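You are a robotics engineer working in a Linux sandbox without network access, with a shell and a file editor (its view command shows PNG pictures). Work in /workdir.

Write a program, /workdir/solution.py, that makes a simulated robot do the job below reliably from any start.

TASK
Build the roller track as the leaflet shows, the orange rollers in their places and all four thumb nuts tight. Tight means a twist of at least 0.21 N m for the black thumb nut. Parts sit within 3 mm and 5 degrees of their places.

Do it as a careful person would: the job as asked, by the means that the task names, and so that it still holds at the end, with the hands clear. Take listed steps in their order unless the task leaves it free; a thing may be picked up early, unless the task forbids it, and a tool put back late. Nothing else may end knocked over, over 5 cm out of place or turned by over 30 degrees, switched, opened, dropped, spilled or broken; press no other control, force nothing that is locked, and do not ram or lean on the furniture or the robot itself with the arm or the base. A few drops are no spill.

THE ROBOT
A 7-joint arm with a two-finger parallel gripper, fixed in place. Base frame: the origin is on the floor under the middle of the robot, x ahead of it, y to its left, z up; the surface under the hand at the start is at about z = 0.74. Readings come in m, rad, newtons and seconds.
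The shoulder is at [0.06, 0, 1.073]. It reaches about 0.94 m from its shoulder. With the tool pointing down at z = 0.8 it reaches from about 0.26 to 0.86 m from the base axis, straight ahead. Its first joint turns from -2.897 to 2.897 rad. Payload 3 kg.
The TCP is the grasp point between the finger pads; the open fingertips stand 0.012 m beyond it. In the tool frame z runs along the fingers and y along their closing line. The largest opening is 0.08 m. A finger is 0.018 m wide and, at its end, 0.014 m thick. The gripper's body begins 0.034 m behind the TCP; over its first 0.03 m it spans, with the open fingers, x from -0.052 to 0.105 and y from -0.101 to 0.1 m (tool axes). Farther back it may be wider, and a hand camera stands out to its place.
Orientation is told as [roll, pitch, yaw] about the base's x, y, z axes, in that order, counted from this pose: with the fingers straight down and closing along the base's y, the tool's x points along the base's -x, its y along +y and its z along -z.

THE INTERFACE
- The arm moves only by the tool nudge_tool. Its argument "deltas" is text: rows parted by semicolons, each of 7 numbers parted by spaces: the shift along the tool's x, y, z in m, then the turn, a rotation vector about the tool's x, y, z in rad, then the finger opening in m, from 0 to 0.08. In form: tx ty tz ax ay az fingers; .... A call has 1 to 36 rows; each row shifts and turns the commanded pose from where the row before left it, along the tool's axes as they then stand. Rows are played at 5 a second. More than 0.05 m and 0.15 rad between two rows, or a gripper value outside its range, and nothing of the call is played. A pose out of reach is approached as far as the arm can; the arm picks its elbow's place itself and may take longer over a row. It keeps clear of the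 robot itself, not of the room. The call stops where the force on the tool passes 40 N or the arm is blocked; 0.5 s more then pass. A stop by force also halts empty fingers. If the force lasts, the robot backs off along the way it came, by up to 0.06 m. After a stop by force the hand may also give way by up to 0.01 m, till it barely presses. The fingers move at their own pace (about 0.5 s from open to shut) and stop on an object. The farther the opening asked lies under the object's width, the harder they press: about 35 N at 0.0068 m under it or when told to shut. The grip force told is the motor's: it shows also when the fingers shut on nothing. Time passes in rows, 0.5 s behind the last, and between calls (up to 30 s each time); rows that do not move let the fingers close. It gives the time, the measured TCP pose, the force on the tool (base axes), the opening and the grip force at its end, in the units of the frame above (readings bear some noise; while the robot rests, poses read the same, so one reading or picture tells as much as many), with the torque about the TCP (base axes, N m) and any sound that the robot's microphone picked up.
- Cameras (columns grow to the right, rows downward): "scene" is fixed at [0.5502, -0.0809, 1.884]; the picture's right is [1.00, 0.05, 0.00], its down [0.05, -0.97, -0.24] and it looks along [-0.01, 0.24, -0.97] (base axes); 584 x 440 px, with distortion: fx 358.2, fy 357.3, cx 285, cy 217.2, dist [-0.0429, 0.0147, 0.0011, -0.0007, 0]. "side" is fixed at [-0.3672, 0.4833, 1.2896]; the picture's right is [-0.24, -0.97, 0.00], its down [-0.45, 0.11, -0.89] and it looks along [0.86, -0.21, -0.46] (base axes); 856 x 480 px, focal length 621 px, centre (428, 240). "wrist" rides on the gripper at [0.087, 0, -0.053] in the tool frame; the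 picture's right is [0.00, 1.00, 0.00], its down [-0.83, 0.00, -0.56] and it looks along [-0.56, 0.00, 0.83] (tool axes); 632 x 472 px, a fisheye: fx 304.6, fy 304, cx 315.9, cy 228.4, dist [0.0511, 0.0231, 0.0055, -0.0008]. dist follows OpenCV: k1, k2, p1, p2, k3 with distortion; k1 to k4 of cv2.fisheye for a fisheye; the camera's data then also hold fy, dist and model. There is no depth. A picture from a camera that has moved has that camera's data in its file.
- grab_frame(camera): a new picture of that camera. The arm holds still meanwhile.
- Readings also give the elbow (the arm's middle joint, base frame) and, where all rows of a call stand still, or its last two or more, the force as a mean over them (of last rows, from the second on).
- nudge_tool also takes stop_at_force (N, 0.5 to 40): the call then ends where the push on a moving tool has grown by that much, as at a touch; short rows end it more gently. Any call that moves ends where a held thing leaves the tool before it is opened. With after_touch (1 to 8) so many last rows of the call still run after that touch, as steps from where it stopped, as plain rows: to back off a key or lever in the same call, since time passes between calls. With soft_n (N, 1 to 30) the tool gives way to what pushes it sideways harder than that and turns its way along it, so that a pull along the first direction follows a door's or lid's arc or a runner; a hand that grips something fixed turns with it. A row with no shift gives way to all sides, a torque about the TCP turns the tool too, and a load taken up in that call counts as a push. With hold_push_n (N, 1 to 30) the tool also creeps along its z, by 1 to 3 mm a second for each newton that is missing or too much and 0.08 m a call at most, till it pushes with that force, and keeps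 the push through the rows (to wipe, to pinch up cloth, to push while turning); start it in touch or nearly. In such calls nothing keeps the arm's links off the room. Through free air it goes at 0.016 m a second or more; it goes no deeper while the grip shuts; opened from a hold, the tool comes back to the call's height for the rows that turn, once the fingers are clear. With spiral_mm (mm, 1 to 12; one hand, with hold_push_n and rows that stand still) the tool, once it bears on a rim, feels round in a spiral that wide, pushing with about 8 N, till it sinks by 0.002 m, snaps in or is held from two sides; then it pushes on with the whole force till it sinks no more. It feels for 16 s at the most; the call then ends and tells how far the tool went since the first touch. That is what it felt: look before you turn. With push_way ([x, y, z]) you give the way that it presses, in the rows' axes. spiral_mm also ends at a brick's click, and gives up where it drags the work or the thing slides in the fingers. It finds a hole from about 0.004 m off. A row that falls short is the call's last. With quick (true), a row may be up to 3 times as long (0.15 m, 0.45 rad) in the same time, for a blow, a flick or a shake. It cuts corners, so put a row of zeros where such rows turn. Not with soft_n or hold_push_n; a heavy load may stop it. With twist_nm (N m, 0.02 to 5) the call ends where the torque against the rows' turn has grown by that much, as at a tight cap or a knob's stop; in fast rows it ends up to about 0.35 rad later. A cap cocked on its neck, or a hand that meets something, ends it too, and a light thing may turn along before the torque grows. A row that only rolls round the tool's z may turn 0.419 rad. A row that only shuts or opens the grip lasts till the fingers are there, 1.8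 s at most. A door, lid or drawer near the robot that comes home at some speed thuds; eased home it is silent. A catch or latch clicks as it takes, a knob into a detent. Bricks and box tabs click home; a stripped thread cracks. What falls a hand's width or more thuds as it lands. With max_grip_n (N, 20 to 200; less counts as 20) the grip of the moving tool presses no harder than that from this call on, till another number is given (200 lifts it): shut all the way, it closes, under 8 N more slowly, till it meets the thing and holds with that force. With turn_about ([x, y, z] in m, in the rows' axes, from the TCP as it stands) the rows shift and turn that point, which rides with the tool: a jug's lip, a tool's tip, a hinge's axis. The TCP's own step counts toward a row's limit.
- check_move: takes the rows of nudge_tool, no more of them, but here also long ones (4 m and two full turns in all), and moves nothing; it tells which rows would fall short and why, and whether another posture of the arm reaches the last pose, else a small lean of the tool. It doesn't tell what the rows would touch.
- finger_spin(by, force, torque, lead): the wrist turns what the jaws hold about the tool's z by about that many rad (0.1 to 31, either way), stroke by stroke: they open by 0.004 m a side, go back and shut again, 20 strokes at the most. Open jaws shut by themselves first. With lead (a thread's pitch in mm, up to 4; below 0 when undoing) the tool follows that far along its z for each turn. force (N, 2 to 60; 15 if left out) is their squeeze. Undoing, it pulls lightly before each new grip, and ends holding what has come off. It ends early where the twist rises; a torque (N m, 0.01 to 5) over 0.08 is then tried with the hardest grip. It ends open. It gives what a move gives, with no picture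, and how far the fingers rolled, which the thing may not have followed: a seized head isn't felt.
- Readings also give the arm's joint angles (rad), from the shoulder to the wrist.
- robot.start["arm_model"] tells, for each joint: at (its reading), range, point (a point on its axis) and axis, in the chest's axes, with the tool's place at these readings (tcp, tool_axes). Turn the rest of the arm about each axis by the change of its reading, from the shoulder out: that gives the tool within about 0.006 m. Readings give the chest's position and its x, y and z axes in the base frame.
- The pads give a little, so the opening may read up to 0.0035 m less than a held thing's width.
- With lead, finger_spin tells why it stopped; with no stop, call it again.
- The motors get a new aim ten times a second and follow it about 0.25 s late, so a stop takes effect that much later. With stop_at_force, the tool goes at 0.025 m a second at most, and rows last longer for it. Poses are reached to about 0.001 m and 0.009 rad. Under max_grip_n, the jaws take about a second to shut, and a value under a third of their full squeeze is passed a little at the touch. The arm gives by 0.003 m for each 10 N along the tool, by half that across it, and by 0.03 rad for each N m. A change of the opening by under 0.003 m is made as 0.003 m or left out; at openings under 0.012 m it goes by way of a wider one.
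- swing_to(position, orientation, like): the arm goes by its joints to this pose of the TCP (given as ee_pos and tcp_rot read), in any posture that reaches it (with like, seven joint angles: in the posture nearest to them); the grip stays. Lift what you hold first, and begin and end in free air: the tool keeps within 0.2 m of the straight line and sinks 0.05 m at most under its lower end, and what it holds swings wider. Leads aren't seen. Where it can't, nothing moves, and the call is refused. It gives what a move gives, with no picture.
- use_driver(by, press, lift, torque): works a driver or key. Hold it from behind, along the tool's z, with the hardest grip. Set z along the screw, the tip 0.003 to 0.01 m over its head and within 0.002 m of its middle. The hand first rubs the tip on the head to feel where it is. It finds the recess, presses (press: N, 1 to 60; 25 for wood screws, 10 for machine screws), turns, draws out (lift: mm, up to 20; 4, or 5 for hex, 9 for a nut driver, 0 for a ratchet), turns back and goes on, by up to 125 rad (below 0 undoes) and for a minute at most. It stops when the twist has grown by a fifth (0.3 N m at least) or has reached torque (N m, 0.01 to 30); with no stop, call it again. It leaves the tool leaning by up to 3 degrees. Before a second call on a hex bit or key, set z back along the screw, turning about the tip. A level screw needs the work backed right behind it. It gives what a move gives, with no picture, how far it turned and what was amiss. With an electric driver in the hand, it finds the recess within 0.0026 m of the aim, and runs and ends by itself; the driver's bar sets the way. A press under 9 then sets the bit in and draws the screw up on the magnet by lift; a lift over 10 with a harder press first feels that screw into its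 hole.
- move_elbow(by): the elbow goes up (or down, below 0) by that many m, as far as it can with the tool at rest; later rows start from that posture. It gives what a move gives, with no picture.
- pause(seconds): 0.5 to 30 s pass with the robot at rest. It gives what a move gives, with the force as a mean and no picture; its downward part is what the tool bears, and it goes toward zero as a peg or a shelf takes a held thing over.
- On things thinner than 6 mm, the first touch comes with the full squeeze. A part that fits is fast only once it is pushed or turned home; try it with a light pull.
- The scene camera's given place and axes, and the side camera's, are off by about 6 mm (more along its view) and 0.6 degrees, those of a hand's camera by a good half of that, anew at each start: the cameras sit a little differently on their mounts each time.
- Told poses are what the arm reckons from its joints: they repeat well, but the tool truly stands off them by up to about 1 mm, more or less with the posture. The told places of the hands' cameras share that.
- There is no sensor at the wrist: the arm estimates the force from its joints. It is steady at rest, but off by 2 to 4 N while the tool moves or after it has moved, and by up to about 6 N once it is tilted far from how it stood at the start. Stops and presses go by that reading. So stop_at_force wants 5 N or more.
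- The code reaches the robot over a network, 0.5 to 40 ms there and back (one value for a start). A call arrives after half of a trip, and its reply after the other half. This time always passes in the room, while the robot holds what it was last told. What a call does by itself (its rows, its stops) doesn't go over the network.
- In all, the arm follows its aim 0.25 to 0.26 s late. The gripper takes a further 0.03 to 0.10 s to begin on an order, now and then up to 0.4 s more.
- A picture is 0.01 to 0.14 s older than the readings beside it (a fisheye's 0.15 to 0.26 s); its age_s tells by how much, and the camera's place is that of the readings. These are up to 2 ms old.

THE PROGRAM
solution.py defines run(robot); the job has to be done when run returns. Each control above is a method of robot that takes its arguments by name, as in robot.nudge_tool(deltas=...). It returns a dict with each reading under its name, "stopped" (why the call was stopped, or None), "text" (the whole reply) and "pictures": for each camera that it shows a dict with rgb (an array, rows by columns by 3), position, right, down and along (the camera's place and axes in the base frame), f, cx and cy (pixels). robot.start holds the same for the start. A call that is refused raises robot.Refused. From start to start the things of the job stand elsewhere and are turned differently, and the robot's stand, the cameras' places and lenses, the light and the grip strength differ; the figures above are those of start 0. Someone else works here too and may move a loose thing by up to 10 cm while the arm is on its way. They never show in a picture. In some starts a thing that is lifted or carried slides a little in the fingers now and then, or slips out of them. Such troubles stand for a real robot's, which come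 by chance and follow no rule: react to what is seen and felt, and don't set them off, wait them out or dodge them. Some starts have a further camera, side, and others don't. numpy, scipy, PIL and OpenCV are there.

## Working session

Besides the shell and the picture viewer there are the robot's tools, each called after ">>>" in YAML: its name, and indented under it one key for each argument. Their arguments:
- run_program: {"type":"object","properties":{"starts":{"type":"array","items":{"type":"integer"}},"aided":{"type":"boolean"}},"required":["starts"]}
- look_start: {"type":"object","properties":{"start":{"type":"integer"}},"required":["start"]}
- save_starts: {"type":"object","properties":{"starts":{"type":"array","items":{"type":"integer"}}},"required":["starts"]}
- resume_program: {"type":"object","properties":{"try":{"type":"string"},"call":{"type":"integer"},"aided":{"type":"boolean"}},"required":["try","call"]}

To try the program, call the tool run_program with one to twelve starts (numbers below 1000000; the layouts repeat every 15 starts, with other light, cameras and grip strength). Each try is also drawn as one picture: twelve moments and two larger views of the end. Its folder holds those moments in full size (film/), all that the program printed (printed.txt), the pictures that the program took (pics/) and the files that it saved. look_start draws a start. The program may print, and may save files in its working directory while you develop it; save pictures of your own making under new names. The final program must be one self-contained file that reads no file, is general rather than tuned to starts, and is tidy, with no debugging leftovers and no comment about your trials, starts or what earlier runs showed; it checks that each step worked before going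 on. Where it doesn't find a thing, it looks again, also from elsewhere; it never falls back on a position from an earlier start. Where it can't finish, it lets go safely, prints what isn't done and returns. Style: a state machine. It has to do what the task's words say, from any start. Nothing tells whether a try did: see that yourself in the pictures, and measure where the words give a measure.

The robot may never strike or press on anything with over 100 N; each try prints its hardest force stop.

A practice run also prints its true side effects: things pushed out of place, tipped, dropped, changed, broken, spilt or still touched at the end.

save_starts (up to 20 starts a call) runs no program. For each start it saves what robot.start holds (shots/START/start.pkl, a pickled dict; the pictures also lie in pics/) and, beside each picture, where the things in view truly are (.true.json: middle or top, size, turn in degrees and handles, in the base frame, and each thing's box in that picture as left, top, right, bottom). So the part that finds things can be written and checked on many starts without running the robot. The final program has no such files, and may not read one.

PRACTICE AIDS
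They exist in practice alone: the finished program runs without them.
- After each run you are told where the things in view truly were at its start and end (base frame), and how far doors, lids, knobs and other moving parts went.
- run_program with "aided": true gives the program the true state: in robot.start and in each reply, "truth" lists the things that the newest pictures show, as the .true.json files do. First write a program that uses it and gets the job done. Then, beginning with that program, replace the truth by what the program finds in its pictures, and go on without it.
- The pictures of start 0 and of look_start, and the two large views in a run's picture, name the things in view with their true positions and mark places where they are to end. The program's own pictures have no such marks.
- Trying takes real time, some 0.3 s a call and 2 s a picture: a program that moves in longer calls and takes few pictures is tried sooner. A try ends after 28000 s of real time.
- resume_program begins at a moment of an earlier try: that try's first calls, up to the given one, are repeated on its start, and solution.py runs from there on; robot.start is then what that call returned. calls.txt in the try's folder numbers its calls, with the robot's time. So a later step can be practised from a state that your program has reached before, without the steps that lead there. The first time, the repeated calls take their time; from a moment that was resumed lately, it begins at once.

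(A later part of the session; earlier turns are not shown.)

```bash
cd /workdir && cat src/j_builder.py
```

```text
# ------------------------------------------------------------------ the state machine

class State(Enum):
    FIND_FRAME = auto()
    SURVEY = auto()
    CHOOSE = auto()
    INSPECT = auto()
    GRASP = auto()
    CARRY = auto()
    ALIGN = auto()
    INSERT = auto()
    RELEASE = auto()
    CHECK = auto()
    TIGHTEN = auto()
    PUT_BACK = auto()
    FINISH = auto()


MOST_SURVEYS, MOST_MOVES, MOST_TRIES = 12, 70, 6
TOUCH = 7.0          # N
TIGHT = 0.3          # N m
THREAD_TURN = 2 * np.pi * THREAD_LENGTH / THREAD_PITCH
NUDGES = 0.0012 * np.array([(0, 0, 0), (0, 0, 0), X, Y, -X, -Y])   # of the part's aim, try by try


class Builder:
    """Each state is a method that does its step, checks it, and returns the next state."""

    def __init__(self, robot):
        self.robot = robot
        self.arm = Arm(robot)
        self.bench = Bench(np.eye(4))
        self.table = None     # the colour of the table top
        self.plan = None
        self.held = None      # the part between the fingers, in the tool's axes
        self.target = None    # the pose that this part is to take
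        self.tight = []
        self.surveys = self.moves = self.tries = 0

    def run(self):
        state = State.FIND_FRAME
        try:
            while state is not State.FINISH:
                state = getattr(self, state.name.lower())()
        except self.robot.Refused as refusal:
            print("The robot refused a call:", refusal)
        self.finish()

    # ---- helpers

    def skin(self):
        """Points on the hand and on what it holds, in the tool's axes."""
        return np.concatenate([hand_skin(self.arm.width // 0.01 * 0.01 + 0.01, 0.0), *([self.held.skin[::11]] if self.held else [])])

    def travel(self, goal, **options):
        if apart(self.arm.aim, goal) < 0.02:
            return self.arm.settle(goal, **options)
        return self.arm.settle(*self.bench.route(self.arm.aim, goal, self.skin()), **options)

    def holding(self):
        return abs(self.arm.width - self.held.kind.grip.width) < 0.004

    def withdraw(self):
        """Opens the fingers and draws them off the part."""
        arm, self.held = self.arm, None
        arm.move(opening=self.plan.kind.grip.opening, rest=1)
        arm.move(shifted(arm.aim, 0.02 * way_out(arm.aim)), shift=0.01)
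        arm.settle(shifted(arm.aim, 0.045 * way_out(arm.aim)))

    def shun(self, tool):
        self.bench.shunned.append(tool)

    def lost(self):
        self.held = None
        self.arm.move(opening=self.plan.kind.grip.opening, rest=1)
        return State.SURVEY

    # ---- states

    def find_frame(self):
        pictures = self.robot.start["pictures"]
        found = find_frame([View(pictures["wrist"], opening=self.arm.width)]) if self.table is None else None
        for angle in (0, 40, -40, 80, -80, 20, -20):
            if found is None:
                yaw = angle * DEG
                self.travel(viewpoint(SHOULDER + 0.3 * heading(yaw) + 0.07 * Z, yaw), opening=WIDE)
                found = find_frame([self.arm.look()])
        if found is None:
            return State.FINISH
        self.bench.frame = level_frame(found.pose)
        return State.SURVEY

    def survey(self):
        arm, bench = self.arm, self.bench
        if self.surveys == MOST_SURVEYS:
            return State.FINISH
        views = []
        for spot in survey_poses(bench.frame, arm.tool, self.surveys):
            self.travel(spot)
            if arm.opening != WIDE:
                arm.move(opening=WIDE, rest=2)
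            views.append(arm.look())
        self.surveys += 1
        if self.table is None:
            mount, frame, share = calibrate(views, bench.frame)
            if share < 0.5:
                return State.FIND_FRAME
            arm.mount, views = mount, [view.moved(view.told @ mount) for view in views]
            self.table = table_colour(views, frame)
        else:
            frame = fit_frame(views, bench.frame, bench.filled)
            if frame is None:
                return State.FIND_FRAME
        bench.frame = level_frame(frame)
        take_stock(bench, Survey(views, frame[:3, 3], self.table))
        return State.CHOOSE

    def choose(self):
        self.moves += 1
        if not self.bench.free_seats() or self.moves > MOST_MOVES:
            return State.FINISH
        self.plan, self.tries = self.bench.choose(), 0
        return State.INSPECT if self.plan else State.SURVEY

    def inspect(self):
        """Measures the part from right over it."""
        plan, bench = self.plan, self.bench
        others = bench.frame_boxes() + [part.solid for part in bench.loose + bench.fitted() if part is not plan.part]
        for height in (0.075 if plan.kind.small else 0.06, 0.13):
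            if not self.travel(shifted(plan.grasp, height * way_out(plan.grasp)), opening=plan.kind.grip.opening):
                self.shun(plan.grasp)
                return State.CHOOSE
            part = fit_lying([self.arm.look().behind(others)], plan.part)
            if part:
                moved = np.linalg.norm(part.ends - plan.part.ends, axis=1).max()
                plan.part.pose = part.pose
                return State.GRASP if moved < 0.006 else State.CHOOSE
        return State.SURVEY

    def grasp(self):
        arm, plan = self.arm, self.plan
        near = shifted(plan.grasp, 0.03 * way_out(plan.grasp))
        if arm.settle(near):
            arm.move(plan.grasp, stop_at_force=TOUCH + 1)
        if np.linalg.norm(arm.tool[:3, 3] - plan.grasp[:3, 3]) < 0.003:
            arm.move(opening=0.0, rest=1)
            self.held = Part(plan.kind, inverse(plan.hold))
            self.held.pose[[0, 2], 3] = (inverse(arm.tool) @ plan.lying)[[0, 2], 3]
            found = self.holding() and fit_held(arm.look(), self.held, False)
            if found:
                self.held = found
                self.bench.loose.remove(plan.part)
                return State.CARRY
        self.shun(plan.grasp)
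        self.withdraw()
        return State.CHOOSE

    def carry(self):
        arm, plan = self.arm, self.plan
        self.target = self.bench.frame @ plan.goal
        arm.move(raised(arm.aim, 0.02), shift=0.01)
        if self.holding():
            arrived = self.travel(aloft(self.target @ plan.hold, self.skin()))
        if not self.holding():
            return self.lost()
        return State.ALIGN if arrived else State.PUT_BACK

    def measure(self):
        """Measures the held part and the frame in one picture. Tells whether both were found."""
        bench, view = self.bench, self.arm.look()
        held = fit_held(view, self.held, True)
        self.held = held or self.held
        frame = fit_frame([view.behind([part.solid for part in [self.held.at(view.tool), *bench.loose]])], bench.frame, bench.filled)
        if frame is not None:
            bench.frame, self.target = frame, frame @ self.plan.goal
        return held is not None and frame is not None

    def over_target(self, height):
        """The tool's pose that has the held part this high over its target."""
        return raised(self.target, height) @ pose(NUDGES[self.tries]) @ inverse(self.held.pose)

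    def align(self):
        """Brings the part right over its seat, first from on high, then from close by."""
        entry = self.plan.kind.grip.entry
        for _ in range(2):
            seen = self.measure()
            if not self.holding():
                return self.lost()
            if not seen or not self.travel(self.over_target(entry + 0.006)):
                return State.PUT_BACK if self.holding() else self.lost()
        return State.INSERT

    def insert(self):
        arm, plan, grip = self.arm, self.plan, self.plan.kind.grip
        rest = plan.short + 0.0005
        arm.move(self.over_target(max(grip.entry - 0.010, rest)), shift=0.002, stop_at_force=2 * TOUCH)
        arm.move(rest=2)
        self.measure()
        if not self.holding():
            return self.lost()
        if self.held.at(arm.tool).ends[:, 2].max() - self.target[2, 3] < grip.entry - 0.004:
            left = self.held.at(arm.tool).pose[2, 3] - self.target[2, 3] - rest
            if left > 0.001 and grip.entry > 0.015:
                arm.move(raised(arm.aim, -left), shift=0.004, stop_at_force=TOUCH)
            return State.RELEASE
        arm.settle(raised(arm.aim, 0.02), shift=0.01)
        self.tries += 1
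        return State.ALIGN if self.tries < MOST_TRIES else State.PUT_BACK

    def release(self):
        self.withdraw()
        return State.CHECK

    def check(self):
        bench, seat = self.bench, self.plan.seat
        wanted = Part(seat.kind, self.target)
        part = fit_seated([self.arm.look()], wanted)
        if part is None:
            return State.SURVEY
        if not seat.is_seat or np.linalg.norm(part.ends - wanted.ends, axis=1).max() > 0.004:
            bench.loose.append(at_rest(part))
            return State.CHOOSE
        bench.filled.append(seat)
        return State.TIGHTEN if seat.kind is NUT else State.CHOOSE

    def tighten(self):
        """Runs the nut down stroke by stroke, till it has twice withstood the twist."""
        arm, seat = self.arm, self.plan.seat
        stroke = self.bench.stroke(seat)
        if stroke is None:
            return State.CHOOSE
        tilt, first, last = stroke
        middle, turned, stalls = (self.bench.frame @ seat.pose)[:3, 3], 0.0, 0

        def tools(start, end, step, done):
            lead = np.clip(done + np.linspace(0, start - end, int(abs(start - end) / step) + 2), 0, THREAD_TURN) / THREAD_TURN
            return [nut_tool(middle - Z * THREAD_LENGTH * share, yaw, tilt) for share, yaw in zip(lead, np.linspace(start, end, len(lead)))][1:]

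        begin = nut_tool(middle, first, tilt)
        if not (self.travel(shifted(begin, 0.035 * way_out(begin))) and arm.move(begin, stop_at_force=TOUCH + 1)):
            return State.CHOOSE
        while stalls < 2 and turned < 1.6 * THREAD_TURN:
            arm.move(opening=0.0, rest=1)
            through = arm.play(tools(first, last, 0.04 if stalls else 0.14, turned), twist_nm=TIGHT)
            end = facing(arm.tool)
            turned += first - end
            stalls = stalls + 1 if not through and (first - end < 0.8 or not stalls) else int(not through)
            arm.move(rest=3)
            arm.move(opening=NUT.grip.opening, rest=1)
            if stalls < 2:
                arm.play(tools(end, first, 0.4, turned) + [tools(end, first, 0.4, turned)[-1]], quick=True)
        self.withdraw()
        arm.look()
        if stalls == 2:
            self.tight.append(seat)
        return State.CHOOSE

    def put_back(self):
        """Lays the part down where it was taken from."""
        tool = self.plan.lying @ inverse(self.held.pose)
        self.shun(self.target @ self.plan.hold)
        if self.travel(raised(tool, 0.04)):
            self.arm.move(tool, shift=0.004, stop_at_force=TOUCH)
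        self.withdraw()
        return State.SURVEY

    def finish(self):
        if self.held:
            self.put_back()
        self.arm.settle(raised(aloft(self.arm.aim, self.skin()), 0.08))
        undone = [f"{seat.kind.name} not in place" for step in self.bench.steps for seat in step if seat not in self.bench.filled]
        undone += [f"{seat.kind.name} not tight" for seat in self.bench.filled if seat.kind is NUT and seat not in self.tight]
        print("Not done: " + ", ".join(undone) if undone else "The roller track is built, and its four thumb nuts are tight.")


def run(robot):
    Builder(robot).run()
```

```bash
cd /workdir && cat src/a_geometry.py src/b_view.py
```

```text
import copy
from dataclasses import dataclass
from enum import Enum, auto
from functools import cache, cached_property, partial
from itertools import product

import cv2
import numpy as np
from scipy.ndimage import maximum_filter
from scipy.optimize import linear_sum_assignment
from scipy.spatial.transform import Rotation

# ------------------------------------------------------------------ geometry

X, Y, Z = np.eye(3)
DEG = np.pi / 180
FINGERS_DOWN = np.diag([-1.0, 1.0, -1.0])


def turn(vector):
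    return Rotation.from_rotvec(vector).as_matrix()


def turn_of(matrix):
    return Rotation.from_matrix(matrix).as_rotvec()


def turn_between(a, b):
    """The shortest turn that takes one direction to another."""
    axis = np.cross(a, b)
    return turn(unit(axis) * np.arctan2(np.linalg.norm(axis), a @ b))


def pose(place=(0, 0, 0), axes=np.eye(3)):
    result = np.eye(4)
    result[:3, :3], result[:3, 3] = axes, place
    return result


def flat_pose(place, yaw):
    return pose(place, turn(Z * yaw))


def inverse(a):
    return pose(-a[:3, :3].T @ a[:3, 3], a[:3, :3].T)


def apply(a, points):
    return np.asarray(points) @ a[:3, :3].T + a[:3, 3]


def shifted(a, step):
    return pose(a[:3, 3] + step, a[:3, :3])


def raised(a, by):
    return shifted(a, Z * by)


def changed(a, step):
    """The pose after a shift and a turn along and about its own axes."""
    return a @ pose(step[:3], turn(step[3:6]))


def yaw_of(a):
    return np.arctan2(a[1, 0], a[0, 0])


def wrap(angle):
    return (angle + np.pi) % (2 * np.pi) - np.pi


def heading(yaw):
    return np.array([np.cos(yaw), np.sin(yaw), 0.0])


def unit(vectors):
    return vectors / np.maximum(np.linalg.norm(vectors, axis=-1, keepdims=True), 1e-12)


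def gap(a, b):
    """The level distance between two points."""
    return float(np.hypot(a[0] - b[0], a[1] - b[1]))


def hand_axes(yaw, tilt=0.0, lean=0.0):
    """Tool axes: the camera faces along yaw, tilt raises its side, lean swings the fingers to the left."""
    return turn(Z * yaw) @ turn(X * lean) @ turn(Y * tilt) @ FINGERS_DOWN


@dataclass
class Box:
    pose: np.ndarray
    half: np.ndarray

    @staticmethod
    def spanning(xs, ys, zs):
        ends = np.array([xs, ys, zs], float)
        return Box(pose(ends.mean(1)), abs(ends[:, 1] - ends[:, 0]) / 2)

    def at(self, carrier):
        return Box(carrier @ self.pose, self.half)

    def grown(self, margin):
        return Box(self.pose, self.half + margin)

    def pieces(self, most):
        """The corners of each piece, when the box is cut into pieces no longer than most."""
        cuts = np.stack(np.meshgrid(*[np.linspace(-h, h, int(2 * h / most) + 2) for h in self.half]), -1)
        corners = np.lib.stride_tricks.sliding_window_view(apply(self.pose, cuts), (2, 2, 2), (0, 1, 2))
        return corners.reshape(-1, 3, 8).transpose(0, 2, 1)

    def distance(self, points):
        """Signed distances of the points from the surface."""
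        over = abs(apply(inverse(self.pose), points)) - self.half
        return np.linalg.norm(np.maximum(over, 0), axis=-1) + np.minimum(over.max(-1), 0)

    def blocks(self, eye, points, beyond=1.0):
        """Which sight lines from the eye to the points, prolonged by that factor, meet the box."""
        into = inverse(self.pose)
        start = apply(into, eye)
        way = apply(into, points) - start
        way = np.where(abs(way) < 1e-12, 1e-12, way)
        a, b = (-self.half - start) / way, (self.half - start) / way
        enter, leave = np.minimum(a, b).max(-1), np.maximum(a, b).min(-1)
        return (enter < leave) & (enter < beyond) & (leave > 0)

    def skin(self, step):
        """Points all over the surface."""
        ticks = [np.linspace(-h, h, int(2 * h / step) + 2) for h in self.half]
        faces = [np.stack(np.meshgrid(*[tick[[0, -1]] if k == flat else tick for k, tick in enumerate(ticks)]), -1)
                 for flat in range(3)]
        return apply(self.pose, np.concatenate([face.reshape(-1, 3) for face in faces]))


def cylinder_skin(axis, radius, half, step):
    """Points all over a cylinder about an axis through the origin."""
    angle = np.arange(0, 2 * np.pi, step / radius)[:, None]
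    spokes = np.cos(angle) * Y + np.sin(angle) * np.cross(axis, Y)
    rings = [(radius, along) for along in np.linspace(-half, half, int(2 * half / step) + 2)]
    rings += [(size, along) for size in np.arange(0, radius, step) for along in (-half, half)]
    return np.concatenate([size * spokes + along * axis for size, along in rings])


def hidden(boxes, eye, points, beyond=1.0):
    result = np.zeros(np.shape(points)[:-1], bool)
    for box in boxes:
        result |= box.blocks(eye, points, beyond)
    return result


# ------------------------------------------------------------------ the robot's build

SHOULDER = np.array([0.06, 0.0, 1.073])
FINGERTIP = 0.012
CAMERA_IN_HAND = pose([0.0866, 0.0, -0.0532], np.array([[0, -0.827, -0.5622], [1, 0, 0], [0, -0.5622, 0.827]]))
HAND_BODY = [Box.spanning((-0.023, 0.023), (-0.102, 0.102), (-0.050, -0.034)),
             Box.spanning((-0.029, 0.029), (-0.104, 0.104), (-0.100, -0.050))]
PALM = Box.spanning((-0.023, 0.020), (-0.104, 0.104), (-0.100, -0.035))
HAND_FITTINGS = [Box.spanning((-0.053, -0.025), (-0.018, 0.018), (-0.085, -0.041)),
                 Box.spanning((0.073, 0.114), (-0.015, 0.015), (-0.087, -0.046)),
                 Box.spanning((0.025, 0.080), (-0.008, 0.008), (-0.100, -0.068)),
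                 Box.spanning((-0.050, 0.050), (-0.050, 0.050), (-0.220, -0.100))]


def finger_boxes(opening):
    boxes = []
    for side in (-1, 1):
        for thick, ys, zs in ((0.009, (0.0, 0.0145), (-0.006, FINGERTIP)), (0.010, (0.006, 0.021), (-0.015, -0.004)),
                              (0.011, (0.012, 0.027), (-0.034, -0.013))):
            boxes.append(Box.spanning((-thick, thick), side * (opening / 2 + np.array(ys)), zs))
    return boxes


def wrist_of(tools):
    """Where the wrist is, from the shoulder, at one pose of the tool or at many."""
    return tools[..., :3, 3] - 0.207 * tools[..., :3, 2] - SHOULDER


def reach_left(tools):
    """How much farther the arm could stretch."""
    wrist = wrist_of(tools)
    along = (wrist * tools[..., :3, 2]).sum(-1)
    return 0.7194 - np.hypot(np.sqrt((wrist ** 2).sum(-1) - along ** 2) - 0.088, along)


def bearing(tools):
    """The direction from the shoulder to the wrist."""
    wrist = wrist_of(tools)
    return np.arctan2(wrist[..., 1], wrist[..., 0])


def wrist_turn(tools):
    """How far the hand is turned from facing away from the shoulder, counted the way its last joint can go."""
    return wrap(np.arctan2(-tools[..., 0, 1], tools[..., 1, 1]) - bearing(tools) - 0.785) + 0.785

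# ------------------------------------------------------------------ pictures and edge fitting

BLUE = (-1.0, 0.0, 1.0)
YELLOW = (0.0, 1.0, -1.6)
RED = (1.0, -2.0, 0.0)
BRIGHT = (0.5, 0.5, 0.5)
DARK = (-0.8, -0.7, -0.4)
ANY = (0.0, 0.0, 0.0)


def sample(image, pixels):
    """An image's values at a table of pixels."""
    if pixels.size == 0:
        return np.zeros(pixels.shape[:2] + image.shape[2:])
    return cv2.remap(image, np.ascontiguousarray(pixels, np.float32), None, cv2.INTER_LINEAR)


def contrast(inner, outer, colour, light):
    """How clearly the two sides of edges differ in the way that their colours ask for, at this brightness."""
    drop = inner - outer
    return np.where(colour.any(-1), (drop * colour).sum(-1), np.linalg.norm(drop, axis=-1)) / np.sqrt(light + 20)


class View:
    """A picture with its camera. For the wrist camera, mount is its true pose within its told pose."""

    def __init__(self, picture, mount=np.eye(4), opening=None):
        axes = np.array([picture["right"], picture["down"], picture["along"]], float).T
        self.told = pose(picture["position"], Rotation.from_matrix(axes).as_matrix())
        self.pose = self.told @ mount
        self.focal = np.array([picture["f"], picture.get("fy", picture["f"])], float)
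        self.centre = np.array([picture["cx"], picture["cy"]], float)
        self.dist = np.array(picture.get("dist", np.zeros(5)), float)
        self.fisheye = picture.get("model") == "fisheye"
        self.image = cv2.GaussianBlur(np.asarray(picture["rgb"], np.float32), (0, 0), 0.7)
        self.tool = None if opening is None else self.told @ inverse(CAMERA_IN_HAND)
        self.covers = []      # boxes whose whole part of the picture is left out
        self.blockers = []    # boxes that hide what lies behind them
        if opening is not None:
            self.covers = [box.grown(0.0008).at(self.tool) for box in finger_boxes(opening)]
            self.covers.append(PALM.at(self.tool))

    @property
    def eye(self):
        return self.pose[:3, 3]

    @cached_property
    def clear(self):
        """For each pixel, whether it shows the room rather than the hand."""
        mask = self.holds(np.dstack(np.meshgrid(*map(np.arange, self.image.shape[1::-1])))).astype(np.float32)
        for box in self.covers:
            for corners in self.project(box.pieces(0.03)):
                cv2.fillConvexPoly(mask, cv2.convexHull(corners.astype(np.int32)), 0)
        return mask

    def moved(self, new_pose):
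        other = copy.copy(self)
        other.pose = new_pose
        other.__dict__.pop("clear", None)
        return other

    def without(self, boxes):
        """The view, less the parts of its picture that show the boxes."""
        other = self.moved(self.pose)
        other.covers = [*self.covers, *boxes]
        return other

    def behind(self, boxes):
        """The view, less whatever the boxes hide."""
        other = copy.copy(self)
        other.blockers = [*self.blockers, *boxes]
        return other

    def project(self, points):
        x, y, z = np.moveaxis(apply(inverse(self.pose), points), -1, 0)
        k = self.dist
        if self.fisheye:
            radius = np.hypot(x, y) + 1e-12
            angle = np.minimum(np.arctan2(radius, z), 1.5)
            scale = angle * np.polyval([k[3], k[2], k[1], k[0], 1], angle ** 2) / radius
            a, b = x * scale, y * scale
        else:
            z = np.maximum(z, 0.6 * np.hypot(x, y) + 1e-6)
            a, b = x / z, y / z
            r2 = a * a + b * b
            scale = np.polyval([k[4], k[1], k[0], 1], r2)
            a, b = (a * scale + 2 * k[2] * a * b + k[3] * (r2 + 2 * a * a),
                    b * scale + k[2] * (r2 + 2 * b * b) + 2 * k[3] * a * b)
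        return np.stack([a, b], -1) * self.focal + self.centre

    def holds(self, pixels, border=3):
        """Which pixels lie within the picture."""
        size = np.array(self.image.shape[1::-1])
        inside = ((pixels > border) & (pixels < size - 1 - border)).all(-1)
        if self.fisheye:
            inside &= np.linalg.norm(pixels - self.centre, axis=-1) < 1.17 * self.focal[0] - border
        return inside

    def sees(self, points):
        return self.holds(self.project(points)) & ~hidden(self.covers + self.blockers, self.eye, points)

    def colours(self, pixels):
        return sample(self.image, pixels)


@dataclass
class Edges:
    """Sample points on a shape's visible edges, in its own axes."""
    points: np.ndarray
    along: np.ndarray
    inward: np.ndarray
    colour: np.ndarray   # the mix of red, green and blue that is stronger on the inward side, or ANY
    group: np.ndarray

    @staticmethod
    def line(a, b, inward, count, colour=ANY, group=0):
        a, b = np.array(a, float), np.array(b, float)
        share = (np.arange(count)[:, None] + 0.7) / (count + 0.4)
        return Edges(a + share * (b - a), np.tile(unit(b - a), (count, 1)), np.tile(inward, (count, 1)),
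                     np.tile(colour, (count, 1)), np.full(count, group))

    @staticmethod
    def circle(middle, axis, radius, count, colour=ANY, group=0, side=0):
        """A rim. Inward is toward its middle or, with side, along its axis."""
        u = unit(np.cross(axis, Y))
        angle = (np.arange(count)[:, None] + 0.5) * 2 * np.pi / count
        spoke = np.cos(angle) * u + np.sin(angle) * np.cross(axis, u)
        return Edges(middle + radius * spoke, np.cross(axis, spoke), np.tile(side * axis, (count, 1)) if side else -spoke,
                     np.tile(colour, (count, 1)), np.full(count, group))

    @staticmethod
    def flanks(eye, axis, ends, radius, count, colour=ANY, group=0):
        """The two outlines of a cylinder about an axis through the origin."""
        toward = eye - (eye @ axis) * axis
        cosine = min(radius / max(np.linalg.norm(toward), 1e-6), 0.99)
        lines = []
        for sign in (-1, 1):
            spoke = cosine * unit(toward) + sign * np.sqrt(1 - cosine ** 2) * np.cross(axis, unit(toward))
            lines.append(Edges.line(ends[0] * axis + radius * spoke, ends[1] * axis + radius * spoke, -spoke, count,
                                    colour, group))
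        return Edges.joined(lines)

    @staticmethod
    def silhouette(eye, surface, count, colour=ANY, group=0):
        """The outline of a stout solid about the origin, from points all over its surface."""
        u = unit(np.cross(eye, [0.1, 0.2, 0.9]))
        v = np.cross(unit(eye), u)
        flat = (surface @ u + 1j * surface @ v) / ((eye - surface) @ unit(eye))
        sector = (np.angle(flat) % (2 * np.pi) * count / (2 * np.pi)).astype(int) % count
        order = np.lexsort((abs(flat), sector))
        rim = order[np.r_[np.diff(sector[order]) > 0, True]]
        way = np.roll(flat[rim], -1) - np.roll(flat[rim], 1)
        along = unit(way.real[:, None] * u + way.imag[:, None] * v)
        return Edges(surface[rim], along, np.cross(unit(eye), along), np.tile(colour, (len(rim), 1)),
                     np.full(len(rim), group))

    @staticmethod
    def joined(parts):
        return Edges(*[np.concatenate(values) for values in zip(*[vars(part).values() for part in parts])])

    def at(self, carrier):
        axes = carrier[:3, :3].T
        return Edges(apply(carrier, self.points), self.along @ axes, self.inward @ axes, self.colour, self.group)

    def only(self, keep):
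        return Edges(*[values[keep] for values in vars(self).values()])

    def outward(self, eye):
        """Directions across the edges and across the sight lines, pointing off the inward side."""
        across = unit(np.cross(self.points - eye, self.along))
        return across * -np.sign((across * self.inward).sum(1))[:, None]


def edges_in_view(view, outline, place):
    """The edges that the view shows of a shape at this pose, with their pixels and outward normals."""
    eye = apply(inverse(place), view.eye)
    edges = outline(eye)
    outward = edges.outward(eye)
    margin = outward * np.linalg.norm(edges.points - eye, axis=1)[:, None] * 2 / view.focal[0]
    keep = view.sees(apply(place, edges.points + margin)) & view.sees(apply(place, edges.points - margin))
    edges, outward = edges.only(keep), outward[keep]
    pixels = view.project(apply(place, edges.points))
    normals = unit(view.project(apply(place, edges.points + 1e-4 * edges.along)) - pixels)[:, ::-1] * [1, -1]
    normals *= np.sign(((view.project(apply(place, edges.points + 1e-4 * outward)) - pixels) * normals).sum(1))[:, None]
    return edges, pixels, normals


def edge_strength(view, edges, pixels, normals, reach):
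    """How much like its edge the picture looks across each sample point: offsets in pixels, and strengths."""
    offsets = np.arange(-reach - 1, reach + 1.01, 0.5)
    spots = pixels[:, None] + offsets[None, :, None] * normals[:, None]
    sideways = normals[:, None, ::-1] * [1, -1]
    profile = sum(view.colours(spots + k * sideways) for k in (-1, 0, 1)) / 3
    strength = contrast(profile[:, :-4], profile[:, 4:], edges.colour[:, None], profile.mean((1, 2))[:, None])
    return offsets[2:-2], strength * view.holds(spots[:, 2:-2], 1)


@dataclass
class Matches:
    edges: Edges
    pixels: np.ndarray
    normals: np.ndarray
    weights: np.ndarray

    def misses(self, view, place):
        return ((view.project(apply(place, self.edges.points)) - self.pixels) * self.normals).sum(1)


def match_edges(view, outline, place, reach):
    """For each visible sample point, the best edge in the picture within reach pixels of it."""
    edges, pixels, normals = edges_in_view(view, outline, place)
    offsets, strength = edge_strength(view, edges, pixels, normals, reach + 0.5)
    left, middle, right = strength[:, :-2], strength[:, 1:-1], strength[:, 2:]
    peaks = np.where((middle >= left) & (middle > right), middle, 0)
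    best = np.argmax(peaks * np.exp(-0.5 * (offsets[1:-1] / reach) ** 2), axis=1)
    a, b, c, height = (values[np.arange(len(best)), best] for values in (left, middle, right, peaks))
    found = offsets[1:-1][best] + np.clip(0.25 * (a - c) / np.minimum(a - 2 * b + c, -1e-9), -0.5, 0.5)
    return Matches(edges, pixels + found[:, None] * normals, normals, np.clip(height - 0.4, 0, 1))


def solve(misses, weights, start, spread, noise):
    """Robust least squares. misses(x) are in pixels, and x is held to zero with these standard deviations."""
    x = start.copy()
    now = misses(x)
    slopes = np.stack([(misses(x + 1e-5 * step) - now) / 1e-5 for step in np.eye(len(x))], 1)
    for _ in range(6):
        rest = now + slopes @ (x - start)
        trust = weights / (1 + (rest / noise) ** 2) ** 2
        normal = slopes.T @ (slopes * trust[:, None]) + np.diag(1 / spread ** 2)
        x -= np.linalg.solve(normal, slopes.T @ (trust * rest) + x / spread ** 2)
    return x, np.sqrt(np.diag(np.linalg.inv(normal)))


@dataclass
class Fit:
    pose: np.ndarray
    doubt: np.ndarray    # standard deviations of its shifts and turns
    hits: np.ndarray     # for each sample point, how well an edge lies on it
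    groups: np.ndarray

    def share(self, *groups):
        """The share of the visible sample points (of these groups) that lie on an edge."""
        hits = self.hits[np.isin(self.groups, groups)] if groups else self.hits
        return float(hits.sum() / max(len(hits), 4))

    def quality(self):
        """Like the share of all points, but small groups count for more."""
        return (self.share() + float(np.mean([self.share(group) for group in np.unique(self.groups)] or 0))) / 2


def fit_pose(views, outline, guess, spread, reaches=(6, 4, 2.5, 1.5, 1.5), start=None):
    """Lays a shape's edges onto the pictures. It may leave the guess by spread along and about its own axes."""
    x = np.zeros(6) if start is None else np.array(start, float)
    spread = np.maximum(spread, 1e-6)
    for reach in reaches:
        matches = [match_edges(view, outline, changed(guess, x), reach) for view in views]
        weights = np.concatenate([m.weights for m in matches])

        def misses(step):
            return np.concatenate([m.misses(view, changed(guess, step)) for m, view in zip(matches, views)])

        x, doubt = solve(misses, weights, x, spread, 0.6 * reach)
    hits = np.minimum(2 * weights, 1) * (abs(misses(x)) < 1.2)
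    return Fit(changed(guess, x), doubt, hits, np.concatenate([m.edges.group for m in matches]))


def edges_met(view, outline, guess, steps, margin):
    """For each of many small changes of a pose (rows of steps), how many edges it meets, group by group."""
    eye = apply(inverse(changed(guess, steps.mean(0))), view.eye)
    edges = outline(eye)
    across = edges.outward(eye) * (margin + np.linalg.norm(edges.points - eye, axis=1)[:, None] / view.focal[0])
    turns = Rotation.from_rotvec(-steps[:, 3:]).as_matrix()
    inner, outer = (view.project(apply(guess, points @ turns + steps[:, None, :3]))
                    for points in (edges.points - across, edges.points + across))
    sides = view.colours(inner), view.colours(outer)
    met = np.tanh(np.maximum(contrast(*sides, edges.colour, sum(sides).mean(-1) / 2), 0) / 4)
    seen = sample(view.clear, inner) * sample(view.clear, outer)
    groups = [seen * (edges.group == group) for group in np.unique(edges.group)]
    return sum((met * among).sum(1) / np.sqrt(among.sum(1) + 4) for among in groups)


def search_pose(views, outline, guess, steps, margin=0.0007):
    """The change of a pose, among the rows of steps, that meets the most edges."""
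    scores = [sum(edges_met(view, outline, guess, some, margin) for view in views) for some in np.array_split(steps, 7)]
    return steps[np.concatenate(scores).argmax()]


def step_grid(**ranges):
    """Rows of pose changes, such as x=(limit, step), for the shifts x, y, z and the turns roll, pitch, yaw."""
    axes = []
    for name in ("x", "y", "z", "roll", "pitch", "yaw"):
        limit, step = ranges.get(name, (0, 1))
        axes.append(np.arange(-round(limit / step), round(limit / step) + 1) * step)
    return np.stack(np.meshgrid(*axes, indexing="ij"), -1).reshape(-1, 6)
```

```bash
cd /workdir && cat src/c_shapes.py src/c_tparts.py src/d_arm.py src/e_map.py
```

```text
# ------------------------------------------------------------------ the track's frame

TABLE = 0.740
# The frame's own axes: the origin lies in the middle of its bars' top faces, x runs toward the end stop's slot.
FRAME_HEIGHT = 0.045
FRAME_END, BAR_INNER, BAR_OUTER, BAR_DEPTH = 0.161, 0.092, 0.114, 0.041
NOTCHES = -0.009 + 0.044 * np.arange(-3, 4)
SLOT = 0.149
STUDS = [np.array([x, y, 0.0]) for y in (-0.103, 0.103) for x in (-0.119, 0.101)]
STUD_TOP = 0.054
BARS = [Box.spanning((-FRAME_END, FRAME_END), (side * BAR_INNER, side * BAR_OUTER), (-BAR_DEPTH, 0)) for side in (-1, 1)]
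STUD_BOXES = [Box(pose(stud + Z * STUD_TOP / 2), np.array([0.0045, 0.0045, STUD_TOP / 2])) for stud in STUDS]
CROSS_BARS = [Box.spanning((x - 0.0125, x + 0.0125), (-BAR_INNER, BAR_INNER), (-0.041, -0.024)) for x in (-0.119, 0.101)]
LONG_EDGE, END_EDGE, NOTCH_EDGE, SLOT_EDGE, STUD_EDGE, PART_EDGE = range(6)


def frame_edges():
    lines = []
    cuts = [-FRAME_END, *[x + side * 0.0043 for x in NOTCHES for side in (-1, 1)], SLOT - 0.0043]
    for s in (-1, 1):
        inner, outer = s * BAR_INNER, s * BAR_OUTER
        lines.append(Edges.line((-FRAME_END, outer, 0), (cuts[-1], outer, 0), (0, -s, -1), 50, BLUE))
        for y, way in ((inner, s), (outer, -s)):
            lines.append(Edges.line((-FRAME_END, y, -BAR_DEPTH), (FRAME_END, y, -BAR_DEPTH), (0, way, 1), 50, BLUE))
        for a, b in zip(cuts[::2], cuts[1::2]):
            lines.append(Edges.line((a, inner, 0), (b, inner, 0), (0, s, -1), 5, BLUE))
        for x, way in ((-FRAME_END, 1), (FRAME_END, -1)):
            for z, up in ((0, -1), (-BAR_DEPTH, 1)):
                lines.append(Edges.line((x, inner, z), (x, outer, z), (way, 0, up), 7, BLUE, END_EDGE))
            for y, across in ((inner, s), (outer, -s)):
                lines.append(Edges.line((x, y, -BAR_DEPTH), (x, y, 0), (way, across, 0), 10, BLUE, END_EDGE))
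        for way in (-1, 1):
            for x in NOTCHES + way * 0.0043:
                lines.append(Edges.line((x, inner, 0), (x, s * 0.104, 0), way * X, 3, (0, 0, 1), NOTCH_EDGE))
            x = SLOT + way * 0.0039
            lines.append(Edges.line((x, inner, 0), (x, outer, 0), way * X, 6, (0, 0, 1), SLOT_EDGE))
    return Edges.joined(lines)


FRAME_EDGES = frame_edges()


def frame_outline(eye):
    """The blue bars' outline, and the rims of the notch walls that face the eye."""
    edges = FRAME_EDGES
    sight = edges.points - eye
    beside = edges.outward(eye)
    outline = ~hidden(BARS, eye, edges.points + 0.0002 * beside, 9)
    outline &= ~hidden(BARS, eye, edges.points + 0.01 * np.linalg.norm(sight, axis=1)[:, None] * beside, 9)
    facing = (sight * edges.inward).sum(1) > 0.25 * abs(sight[:, 2])
    keep = np.where(edges.group < NOTCH_EDGE, outline, facing)
    return edges.only(keep & ~hidden(STUD_BOXES + CROSS_BARS, eye, edges.points - 0.002 * unit(sight)))


def calibrate(views, frame):
    """Finds the wrist camera's true mount, and the frame's pose, from pictures of the frame from several sides."""
    spread = np.r_[[0.006] * 3, [0.015] * 3, 0.05, 0.05, 0.00003, 0.002, 0.002, 0.1, [0.0003] * 3 * len(views)]
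    x = np.zeros(len(spread))

    def placed(x):
        return [view.moved(shifted(changed(view.told, x[:6]), x[12 + 3 * k:15 + 3 * k])) for k, view in enumerate(views)]

    for reach in (9, 6, 4, 2.5, 1.5, 1.5):
        matches = [match_edges(view, frame_outline, changed(frame, x[6:12]), reach) for view in placed(x)]

        def misses(x):
            return np.concatenate([m.misses(view, changed(frame, x[6:12])) for m, view in zip(matches, placed(x))])

        weights = np.concatenate([m.weights for m in matches])
        x, doubt = solve(misses, weights, x, spread, 0.6 * reach)
    share = np.mean(np.minimum(2 * weights, 1) * (abs(misses(x)) < 1.2))
    return changed(np.eye(4), x[:6]), changed(frame, x[6:12]), share


# ------------------------------------------------------------------ the loose parts
# A part's origin lies in its middle. Long parts run along their x; spacers and nuts stand along their z.

SIDES, ENDS, HOLES = range(3)
HOLE_X = 0.110


def roller_outline(eye):
    """The tube's flanks, and the lines where it meets its black caps."""
    parts = [Edges.flanks(eye, X, (-0.084, 0.084), 0.014, 40, ANY, SIDES)]
    for s in (-1, 1):
        rim = Edges.circle(s * 0.085 * X, X, 0.014, 32, BRIGHT, ENDS, -s)
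        parts.append(rim.only((rim.points * [0, 1, 1] * unit(eye - rim.points)).sum(1) > 0.003))
    return Edges.joined(parts)


def plate_outline(profile, half_width, colour, eye):
    """The outline of a plate of one colour. Its profile is convex, and runs from x on toward z."""
    corners = np.insert(np.array(profile, float), 1, 0, axis=1)
    runs = np.roll(corners, -1, 0) - corners
    normals = unit(np.cross(Y, runs))
    facing = ((eye - corners) * normals).sum(1) > 0
    lines = []
    for k, (corner, run) in enumerate(zip(corners, runs)):
        if facing[k] != facing[k - 1]:
            lines.append(Edges.line(corner - 0.8 * half_width * Y, corner + 0.8 * half_width * Y,
                                    -normals[k] - normals[k - 1], 8, colour, ENDS))
        for side in (-Y, Y):
            if facing[k] != (eye @ side > half_width):
                start = corner + half_width * side
                lines.append(Edges.line(start, start + run, -normals[k] - side, int(np.linalg.norm(run) * 140) + 1,
                                        colour, SIDES if abs(run[0]) > 0.1 else ENDS))
    return Edges.joined(lines)


def bar_holes(height):
    return [Edges.circle(np.array([s * HOLE_X, 0, height]), Z, 0.00505, 16, DARK, HOLES) for s in (-1, 1)]


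def keeper_outline(eye):
    top = [(-0.145, 0.0029), (0.145, 0.0029), (0.145, 0.003), (-0.145, 0.003)]
    return Edges.joined([plate_outline(top, 0.011, ANY, eye), *bar_holes(0.003)])


def rail_outline(eye):
    profile = [(-0.145, -0.006), (0.145, -0.006), (0.145, 0.006), (-0.145, 0.006)]
    return Edges.joined([plate_outline(profile, 0.011, YELLOW, eye), *bar_holes(0.006)])


def stop_outline(eye, radius=0.009):
    arc = [(0.114 - radius * (1 - np.cos(a)), 0.0375 - radius * (1 - np.sin(a))) for a in np.linspace(0, np.pi / 2, 5)]
    return plate_outline([(-0.114, -0.0375), (0.114, -0.0375), *arc, *[(-x, z) for x, z in arc[::-1]]], 0.004, RED, eye)


def spacer_outline(eye):
    up = 1 if eye[2] > 0 else -1
    end = Z * up * 0.011
    rim = Edges.circle(end, Z, 0.009, 24, ANY, ENDS)
    foot = Edges.circle(-end, Z, 0.009, 24, ANY, ENDS)
    foot.inward = np.tile(Z * up, (24, 1))
    facing = (foot.points[:, :2] * (eye - foot.points)[:, :2]).sum(1) > 0.002 * np.linalg.norm(eye)
    parts = [rim.only(~facing), foot.only(facing)]
    if abs(eye[2]) - 0.011 > 0.25 * np.linalg.norm(eye):
        parts.append(Edges.circle(end, Z, 0.0048, 16, DARK, HOLES))
    else:
        parts[0] = rim.only(facing if abs(eye[2]) < 0.011 else ~facing)
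    if np.hypot(*eye[:2]) > 0.25 * abs(eye[2]):
        parts.append(Edges.flanks(eye, Z, (-0.010, 0.010), 0.009, int(10 * np.hypot(*unit(eye)[:2])), ANY, SIDES))
    return Edges.joined(parts)


def nut_surface(top=0.009, low=-0.0017, base=0.01305, lobe=0.00187, fillet=0.0024):
    angle = np.arange(192) * 2 * np.pi / 192
    spokes = np.stack([np.cos(angle), np.sin(angle), 0 * angle], 1)
    radius = base + lobe * abs(np.cos(4 * angle))[:, None]
    rings = [spokes * (radius - fillet * (1 - np.cos(a))) + Z * (top - fillet * (1 - np.sin(a))) for a in np.linspace(0, 1.5, 5)]
    rings += [spokes * radius + Z * z for z in np.linspace(low, top - fillet, 8)[:-1]]
    return np.concatenate(rings)


NUT_SURFACE = nut_surface()


def nut_outline(eye):
    parts = [Edges.silhouette(eye, NUT_SURFACE, 48, DARK, SIDES)]
    if eye[2] - 0.009 > 0.2 * np.linalg.norm(eye):
        parts.append(Edges.circle(Z * 0.009, Z, 0.0042, 16, (-1.5, -1.5, -1.5), HOLES))
    return Edges.joined(parts)


def leaflet_outline(eye):
    """The leaflet's origin lies in the middle of its bottom edge."""
    return Edges.joined([Edges.line((-0.21, 0, 0), (0.21, 0, 0), Z, 40, BRIGHT, SIDES),
                         *[Edges.line((s * 0.21, 0, 0), (s * 0.21, 0, 0.2), -s * X, 20, BRIGHT, ENDS) for s in (-1, 1)]])


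def board_outline(eye):
    return plate_outline([(-0.182, 0.0039), (0.182, 0.0039), (0.182, 0.004), (-0.182, 0.004)], 0.022, BRIGHT, eye)

# ------------------------------------------------------------------ moving the arm

ROW_SHIFT, ROW_TURN, ROWS_PER_CALL = 0.045, 0.14, 36
SHIFT_GRAIN, TURN_GRAIN = 0.0006, 0.005
WIDE = 0.08


def facing(tool):
    """The hand's yaw, counted on through the range of its last joint."""
    return bearing(tool) + wrist_turn(tool)


def between(start, goal, share):
    """A pose on the straight way between two, turning the way that the wrist can."""
    first, last = facing(start), facing(goal)
    a, b = turn(-Z * first) @ start[:3, :3], turn(-Z * last) @ goal[:3, :3]
    axes = turn(Z * (first + share * (last - first))) @ a @ turn(share * turn_of(a.T @ b))
    return pose(start[:3, 3] + share * (goal[:3, 3] - start[:3, 3]), axes)


def apart(a, b):
    """How far two poses differ, a tenth of a metre out from their origins."""
    return np.linalg.norm(a[:3, 3] - b[:3, 3]) + 0.1 * np.linalg.norm(a[:3, :3] - b[:3, :3]) / np.sqrt(2)


def steps_to(start, goal, shift=ROW_SHIFT, angle=ROW_TURN):
    """Evenly spaced poses after start, up to goal."""
    marks = [between(start, goal, share) for share in np.linspace(0, 1, 9)]
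    turning = 8 * max(np.linalg.norm(turn_of(a[:3, :3].T @ b[:3, :3])) for a, b in zip(marks, marks[1:]))
    count = int(max(np.linalg.norm(goal[:3, 3] - start[:3, 3]) / shift, turning / angle) - 1e-6) + 1
    return [between(start, goal, (k + 1) / count) for k in range(count)]


class Arm:
    """The robot's readings, and the pose and opening that it was last told to take."""

    def __init__(self, robot):
        self.robot = robot
        self.read(robot.start)
        self.aim = self.tool
        self.opening = WIDE
        self.mount = np.eye(4)

    def read(self, reply):
        self.tool = pose(reply["ee_pos"], Rotation.from_euler("xyz", reply["tcp_rot"]).as_matrix() @ FINGERS_DOWN)
        self.force = np.array(reply["force"], float)
        self.torque = np.array(reply["wrist_torque"], float)
        self.width = reply["width"]
        self.stopped = reply.get("stopped")
        self.text = reply.get("text", "")

    def play(self, poses, **options):
        """Goes through the poses, one a row. Tells whether nothing stopped it."""
        for first in range(0, len(poses), ROWS_PER_CALL):
            path = [self.aim, *poses[first:first + ROWS_PER_CALL]]
            steps = [inverse(a) @ b for a, b in zip(path, path[1:])]
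            steps = [np.r_[step[:3, 3], turn_of(step[:3, :3])] for step in steps]
            rows = [" ".join(f"{value:.6f}" for value in (*step, self.opening)) for step in steps]
            self.read(self.robot.nudge_tool(deltas="; ".join(rows), **options))
            self.aim = path[-1]
            if self.stopped:
                passed = [changed(a, share * step) for a, step in zip(path, steps) for share in np.linspace(0, 1, 21)]
                self.aim = min(passed, key=lambda a: apart(a, self.tool))
                if apart(self.aim, self.tool) > 0.004:
                    self.aim = self.tool
                return False
            if "out of reach" in self.text:
                self.aim = self.tool
                return False
        return True

    def move(self, *goals, opening=None, shift=ROW_SHIFT, angle=ROW_TURN, rest=0, **options):
        """Goes straight from goal to goal, then stands still for rest rows."""
        if opening is not None:
            self.opening = opening
        poses = [self.aim]
        for goal in goals:
            poses += steps_to(poses[-1], goal, shift, angle)
        return self.play(poses[1:] + [poses[-1]] * rest, **options)

    def settle(self, *goals, **options):
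        """Moves through free air and comes to rest at the last goal, as exactly as the arm can."""
        for _ in range(3):
            if not self.move(*goals, rest=3, **options):
                return False
            shift = np.clip(self.aim[:3, 3] - self.tool[:3, 3], -SHIFT_GRAIN, SHIFT_GRAIN)
            twist = np.clip(turn_of(self.aim[:3, :3] @ self.tool[:3, :3].T), -TURN_GRAIN, TURN_GRAIN)
            self.aim = pose(self.tool[:3, 3] + shift, turn(twist) @ self.tool[:3, :3])
            goals = goals[-1:]
            if apart(self.aim, goals[0]) < 0.0003:
                break
        return True

    def look(self):
        picture = self.robot.grab_frame(camera="wrist")["pictures"]["wrist"]
        return View(picture, self.mount, self.width)

# ------------------------------------------------------------------ maps of the table

HALF_TURN = np.arange(0, 180, 3) * DEG


class Map:
    """A square of the room, as seen from straight above at one height."""

    def __init__(self, middle, half, cell):
        self.cell = cell
        self.corner = np.array(middle[:2]) - half
        steps = np.arange(int(2 * half / cell) + 1) * cell
        self.grid = np.stack(np.meshgrid(*(self.corner[:, None] + steps)), -1)

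    def points(self, height):
        return np.dstack([self.grid, np.full(self.grid.shape[:2], height)])

    def layer(self, view, height):
        """The view's colours at each cell, and where it has any."""
        pixels = view.project(self.points(height))
        sight = self.points(height) - view.eye
        return view.colours(pixels), sample(view.clear, pixels) * (unit(sight)[..., 2] ** 4 / (sight ** 2).sum(-1)).astype(np.float32)

    def blend(self, views, height, feature):
        """A feature of the colours, as a mean over the views in which near and steep ones count most."""
        total = weight = 0
        for view in views:
            colours, seen = self.layer(view, height)
            total, weight = total + seen * feature(colours), weight + seen
        return total / np.maximum(weight, 1e-6)

    def stencil(self, patches, yaw):
        """A filter from patches (x, y, length, width, weight), each of which gives its weighted mean."""
        size = int(max(np.hypot(abs(x) + a / 2, abs(y) + b / 2) for x, y, a, b, _ in patches) / self.cell) + 1
        u, v = np.meshgrid(*[np.arange(-size, size + 1) * self.cell] * 2)
        u, v = u * np.cos(yaw) + v * np.sin(yaw), v * np.cos(yaw) - u * np.sin(yaw)
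        kernel = 0
        for x, y, length, width, weight in patches:
            patch = np.clip((length / 2 - abs(u - x)) / self.cell + 0.5, 0, 1)
            patch *= np.clip((width / 2 - abs(v - y)) / self.cell + 0.5, 0, 1)
            kernel = kernel + weight * patch / patch.sum()
        return kernel.astype(np.float32)

    def matches(self, feature, patches, height, least, spacing, most, yaws=HALF_TURN, within=1):
        """The poses, with their scores, at which the patches fit the feature best."""
        scores = np.array([cv2.filter2D(feature, -1, self.stencil(patches, yaw), borderType=cv2.BORDER_CONSTANT)
                           for yaw in yaws])
        best = scores.max(0) * within
        rows, columns = np.nonzero((best > least) & (best == maximum_filter(best, int(spacing / self.cell) * 2 + 1)))
        found = [(float(best[r, c]), flat_pose([*self.grid[r, c], height], yaws[scores[:, r, c].argmax()]))
                 for r, c in zip(rows, columns)]
        return sorted(found, key=lambda match: -match[0])[:most]


def ramp(values, low, high):
    return np.clip((values - low) / (high - low), 0, 1)


def tints(colours):
    """The logarithms of red over green and of blue over green."""
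    logs = np.log(colours + 4)
    return logs[..., 0] - logs[..., 1], logs[..., 2] - logs[..., 1]


def blueness(colours):
    red, blue = tints(colours)
    return ramp(blue - red, 0.45, 0.75) * ramp(colours[..., 2], 30, 50)


def find_frame(views):
    """The frame's pose, or None."""
    chart = Map(SHOULDER, 1.0, 0.005)
    patches = [(0, side * 0.103, 0.32, 0.03, 0.5) for side in (-1, 1)] + [(0, 0, 0.32, 0.1, -0.3)]
    blue = chart.blend(views, TABLE + FRAME_HEIGHT - BAR_DEPTH / 2, blueness)
    steps = step_grid(x=(0.027, 0.003), y=(0.012, 0.004), yaw=(3 * DEG, 1.5 * DEG))
    for _, rough in chart.matches(blue, patches, TABLE + FRAME_HEIGHT, 0.45, 0.1, 3):
        fits = []
        for guess in (rough, changed(rough, np.r_[0, 0, 0, Z * np.pi])):
            start = search_pose(views, frame_outline, guess, steps, 0.0015)
            fits.append(fit_pose(views[-1:], frame_outline, guess, [0.03, 0.03, 0.01, 0.02, 0.02, 0.1], start=start))
        best = max(fits, key=lambda fit: 2 * fit.share() + fit.share(NOTCH_EDGE, SLOT_EDGE))
        if best.share() > 0.5:
            return best
    return None
```

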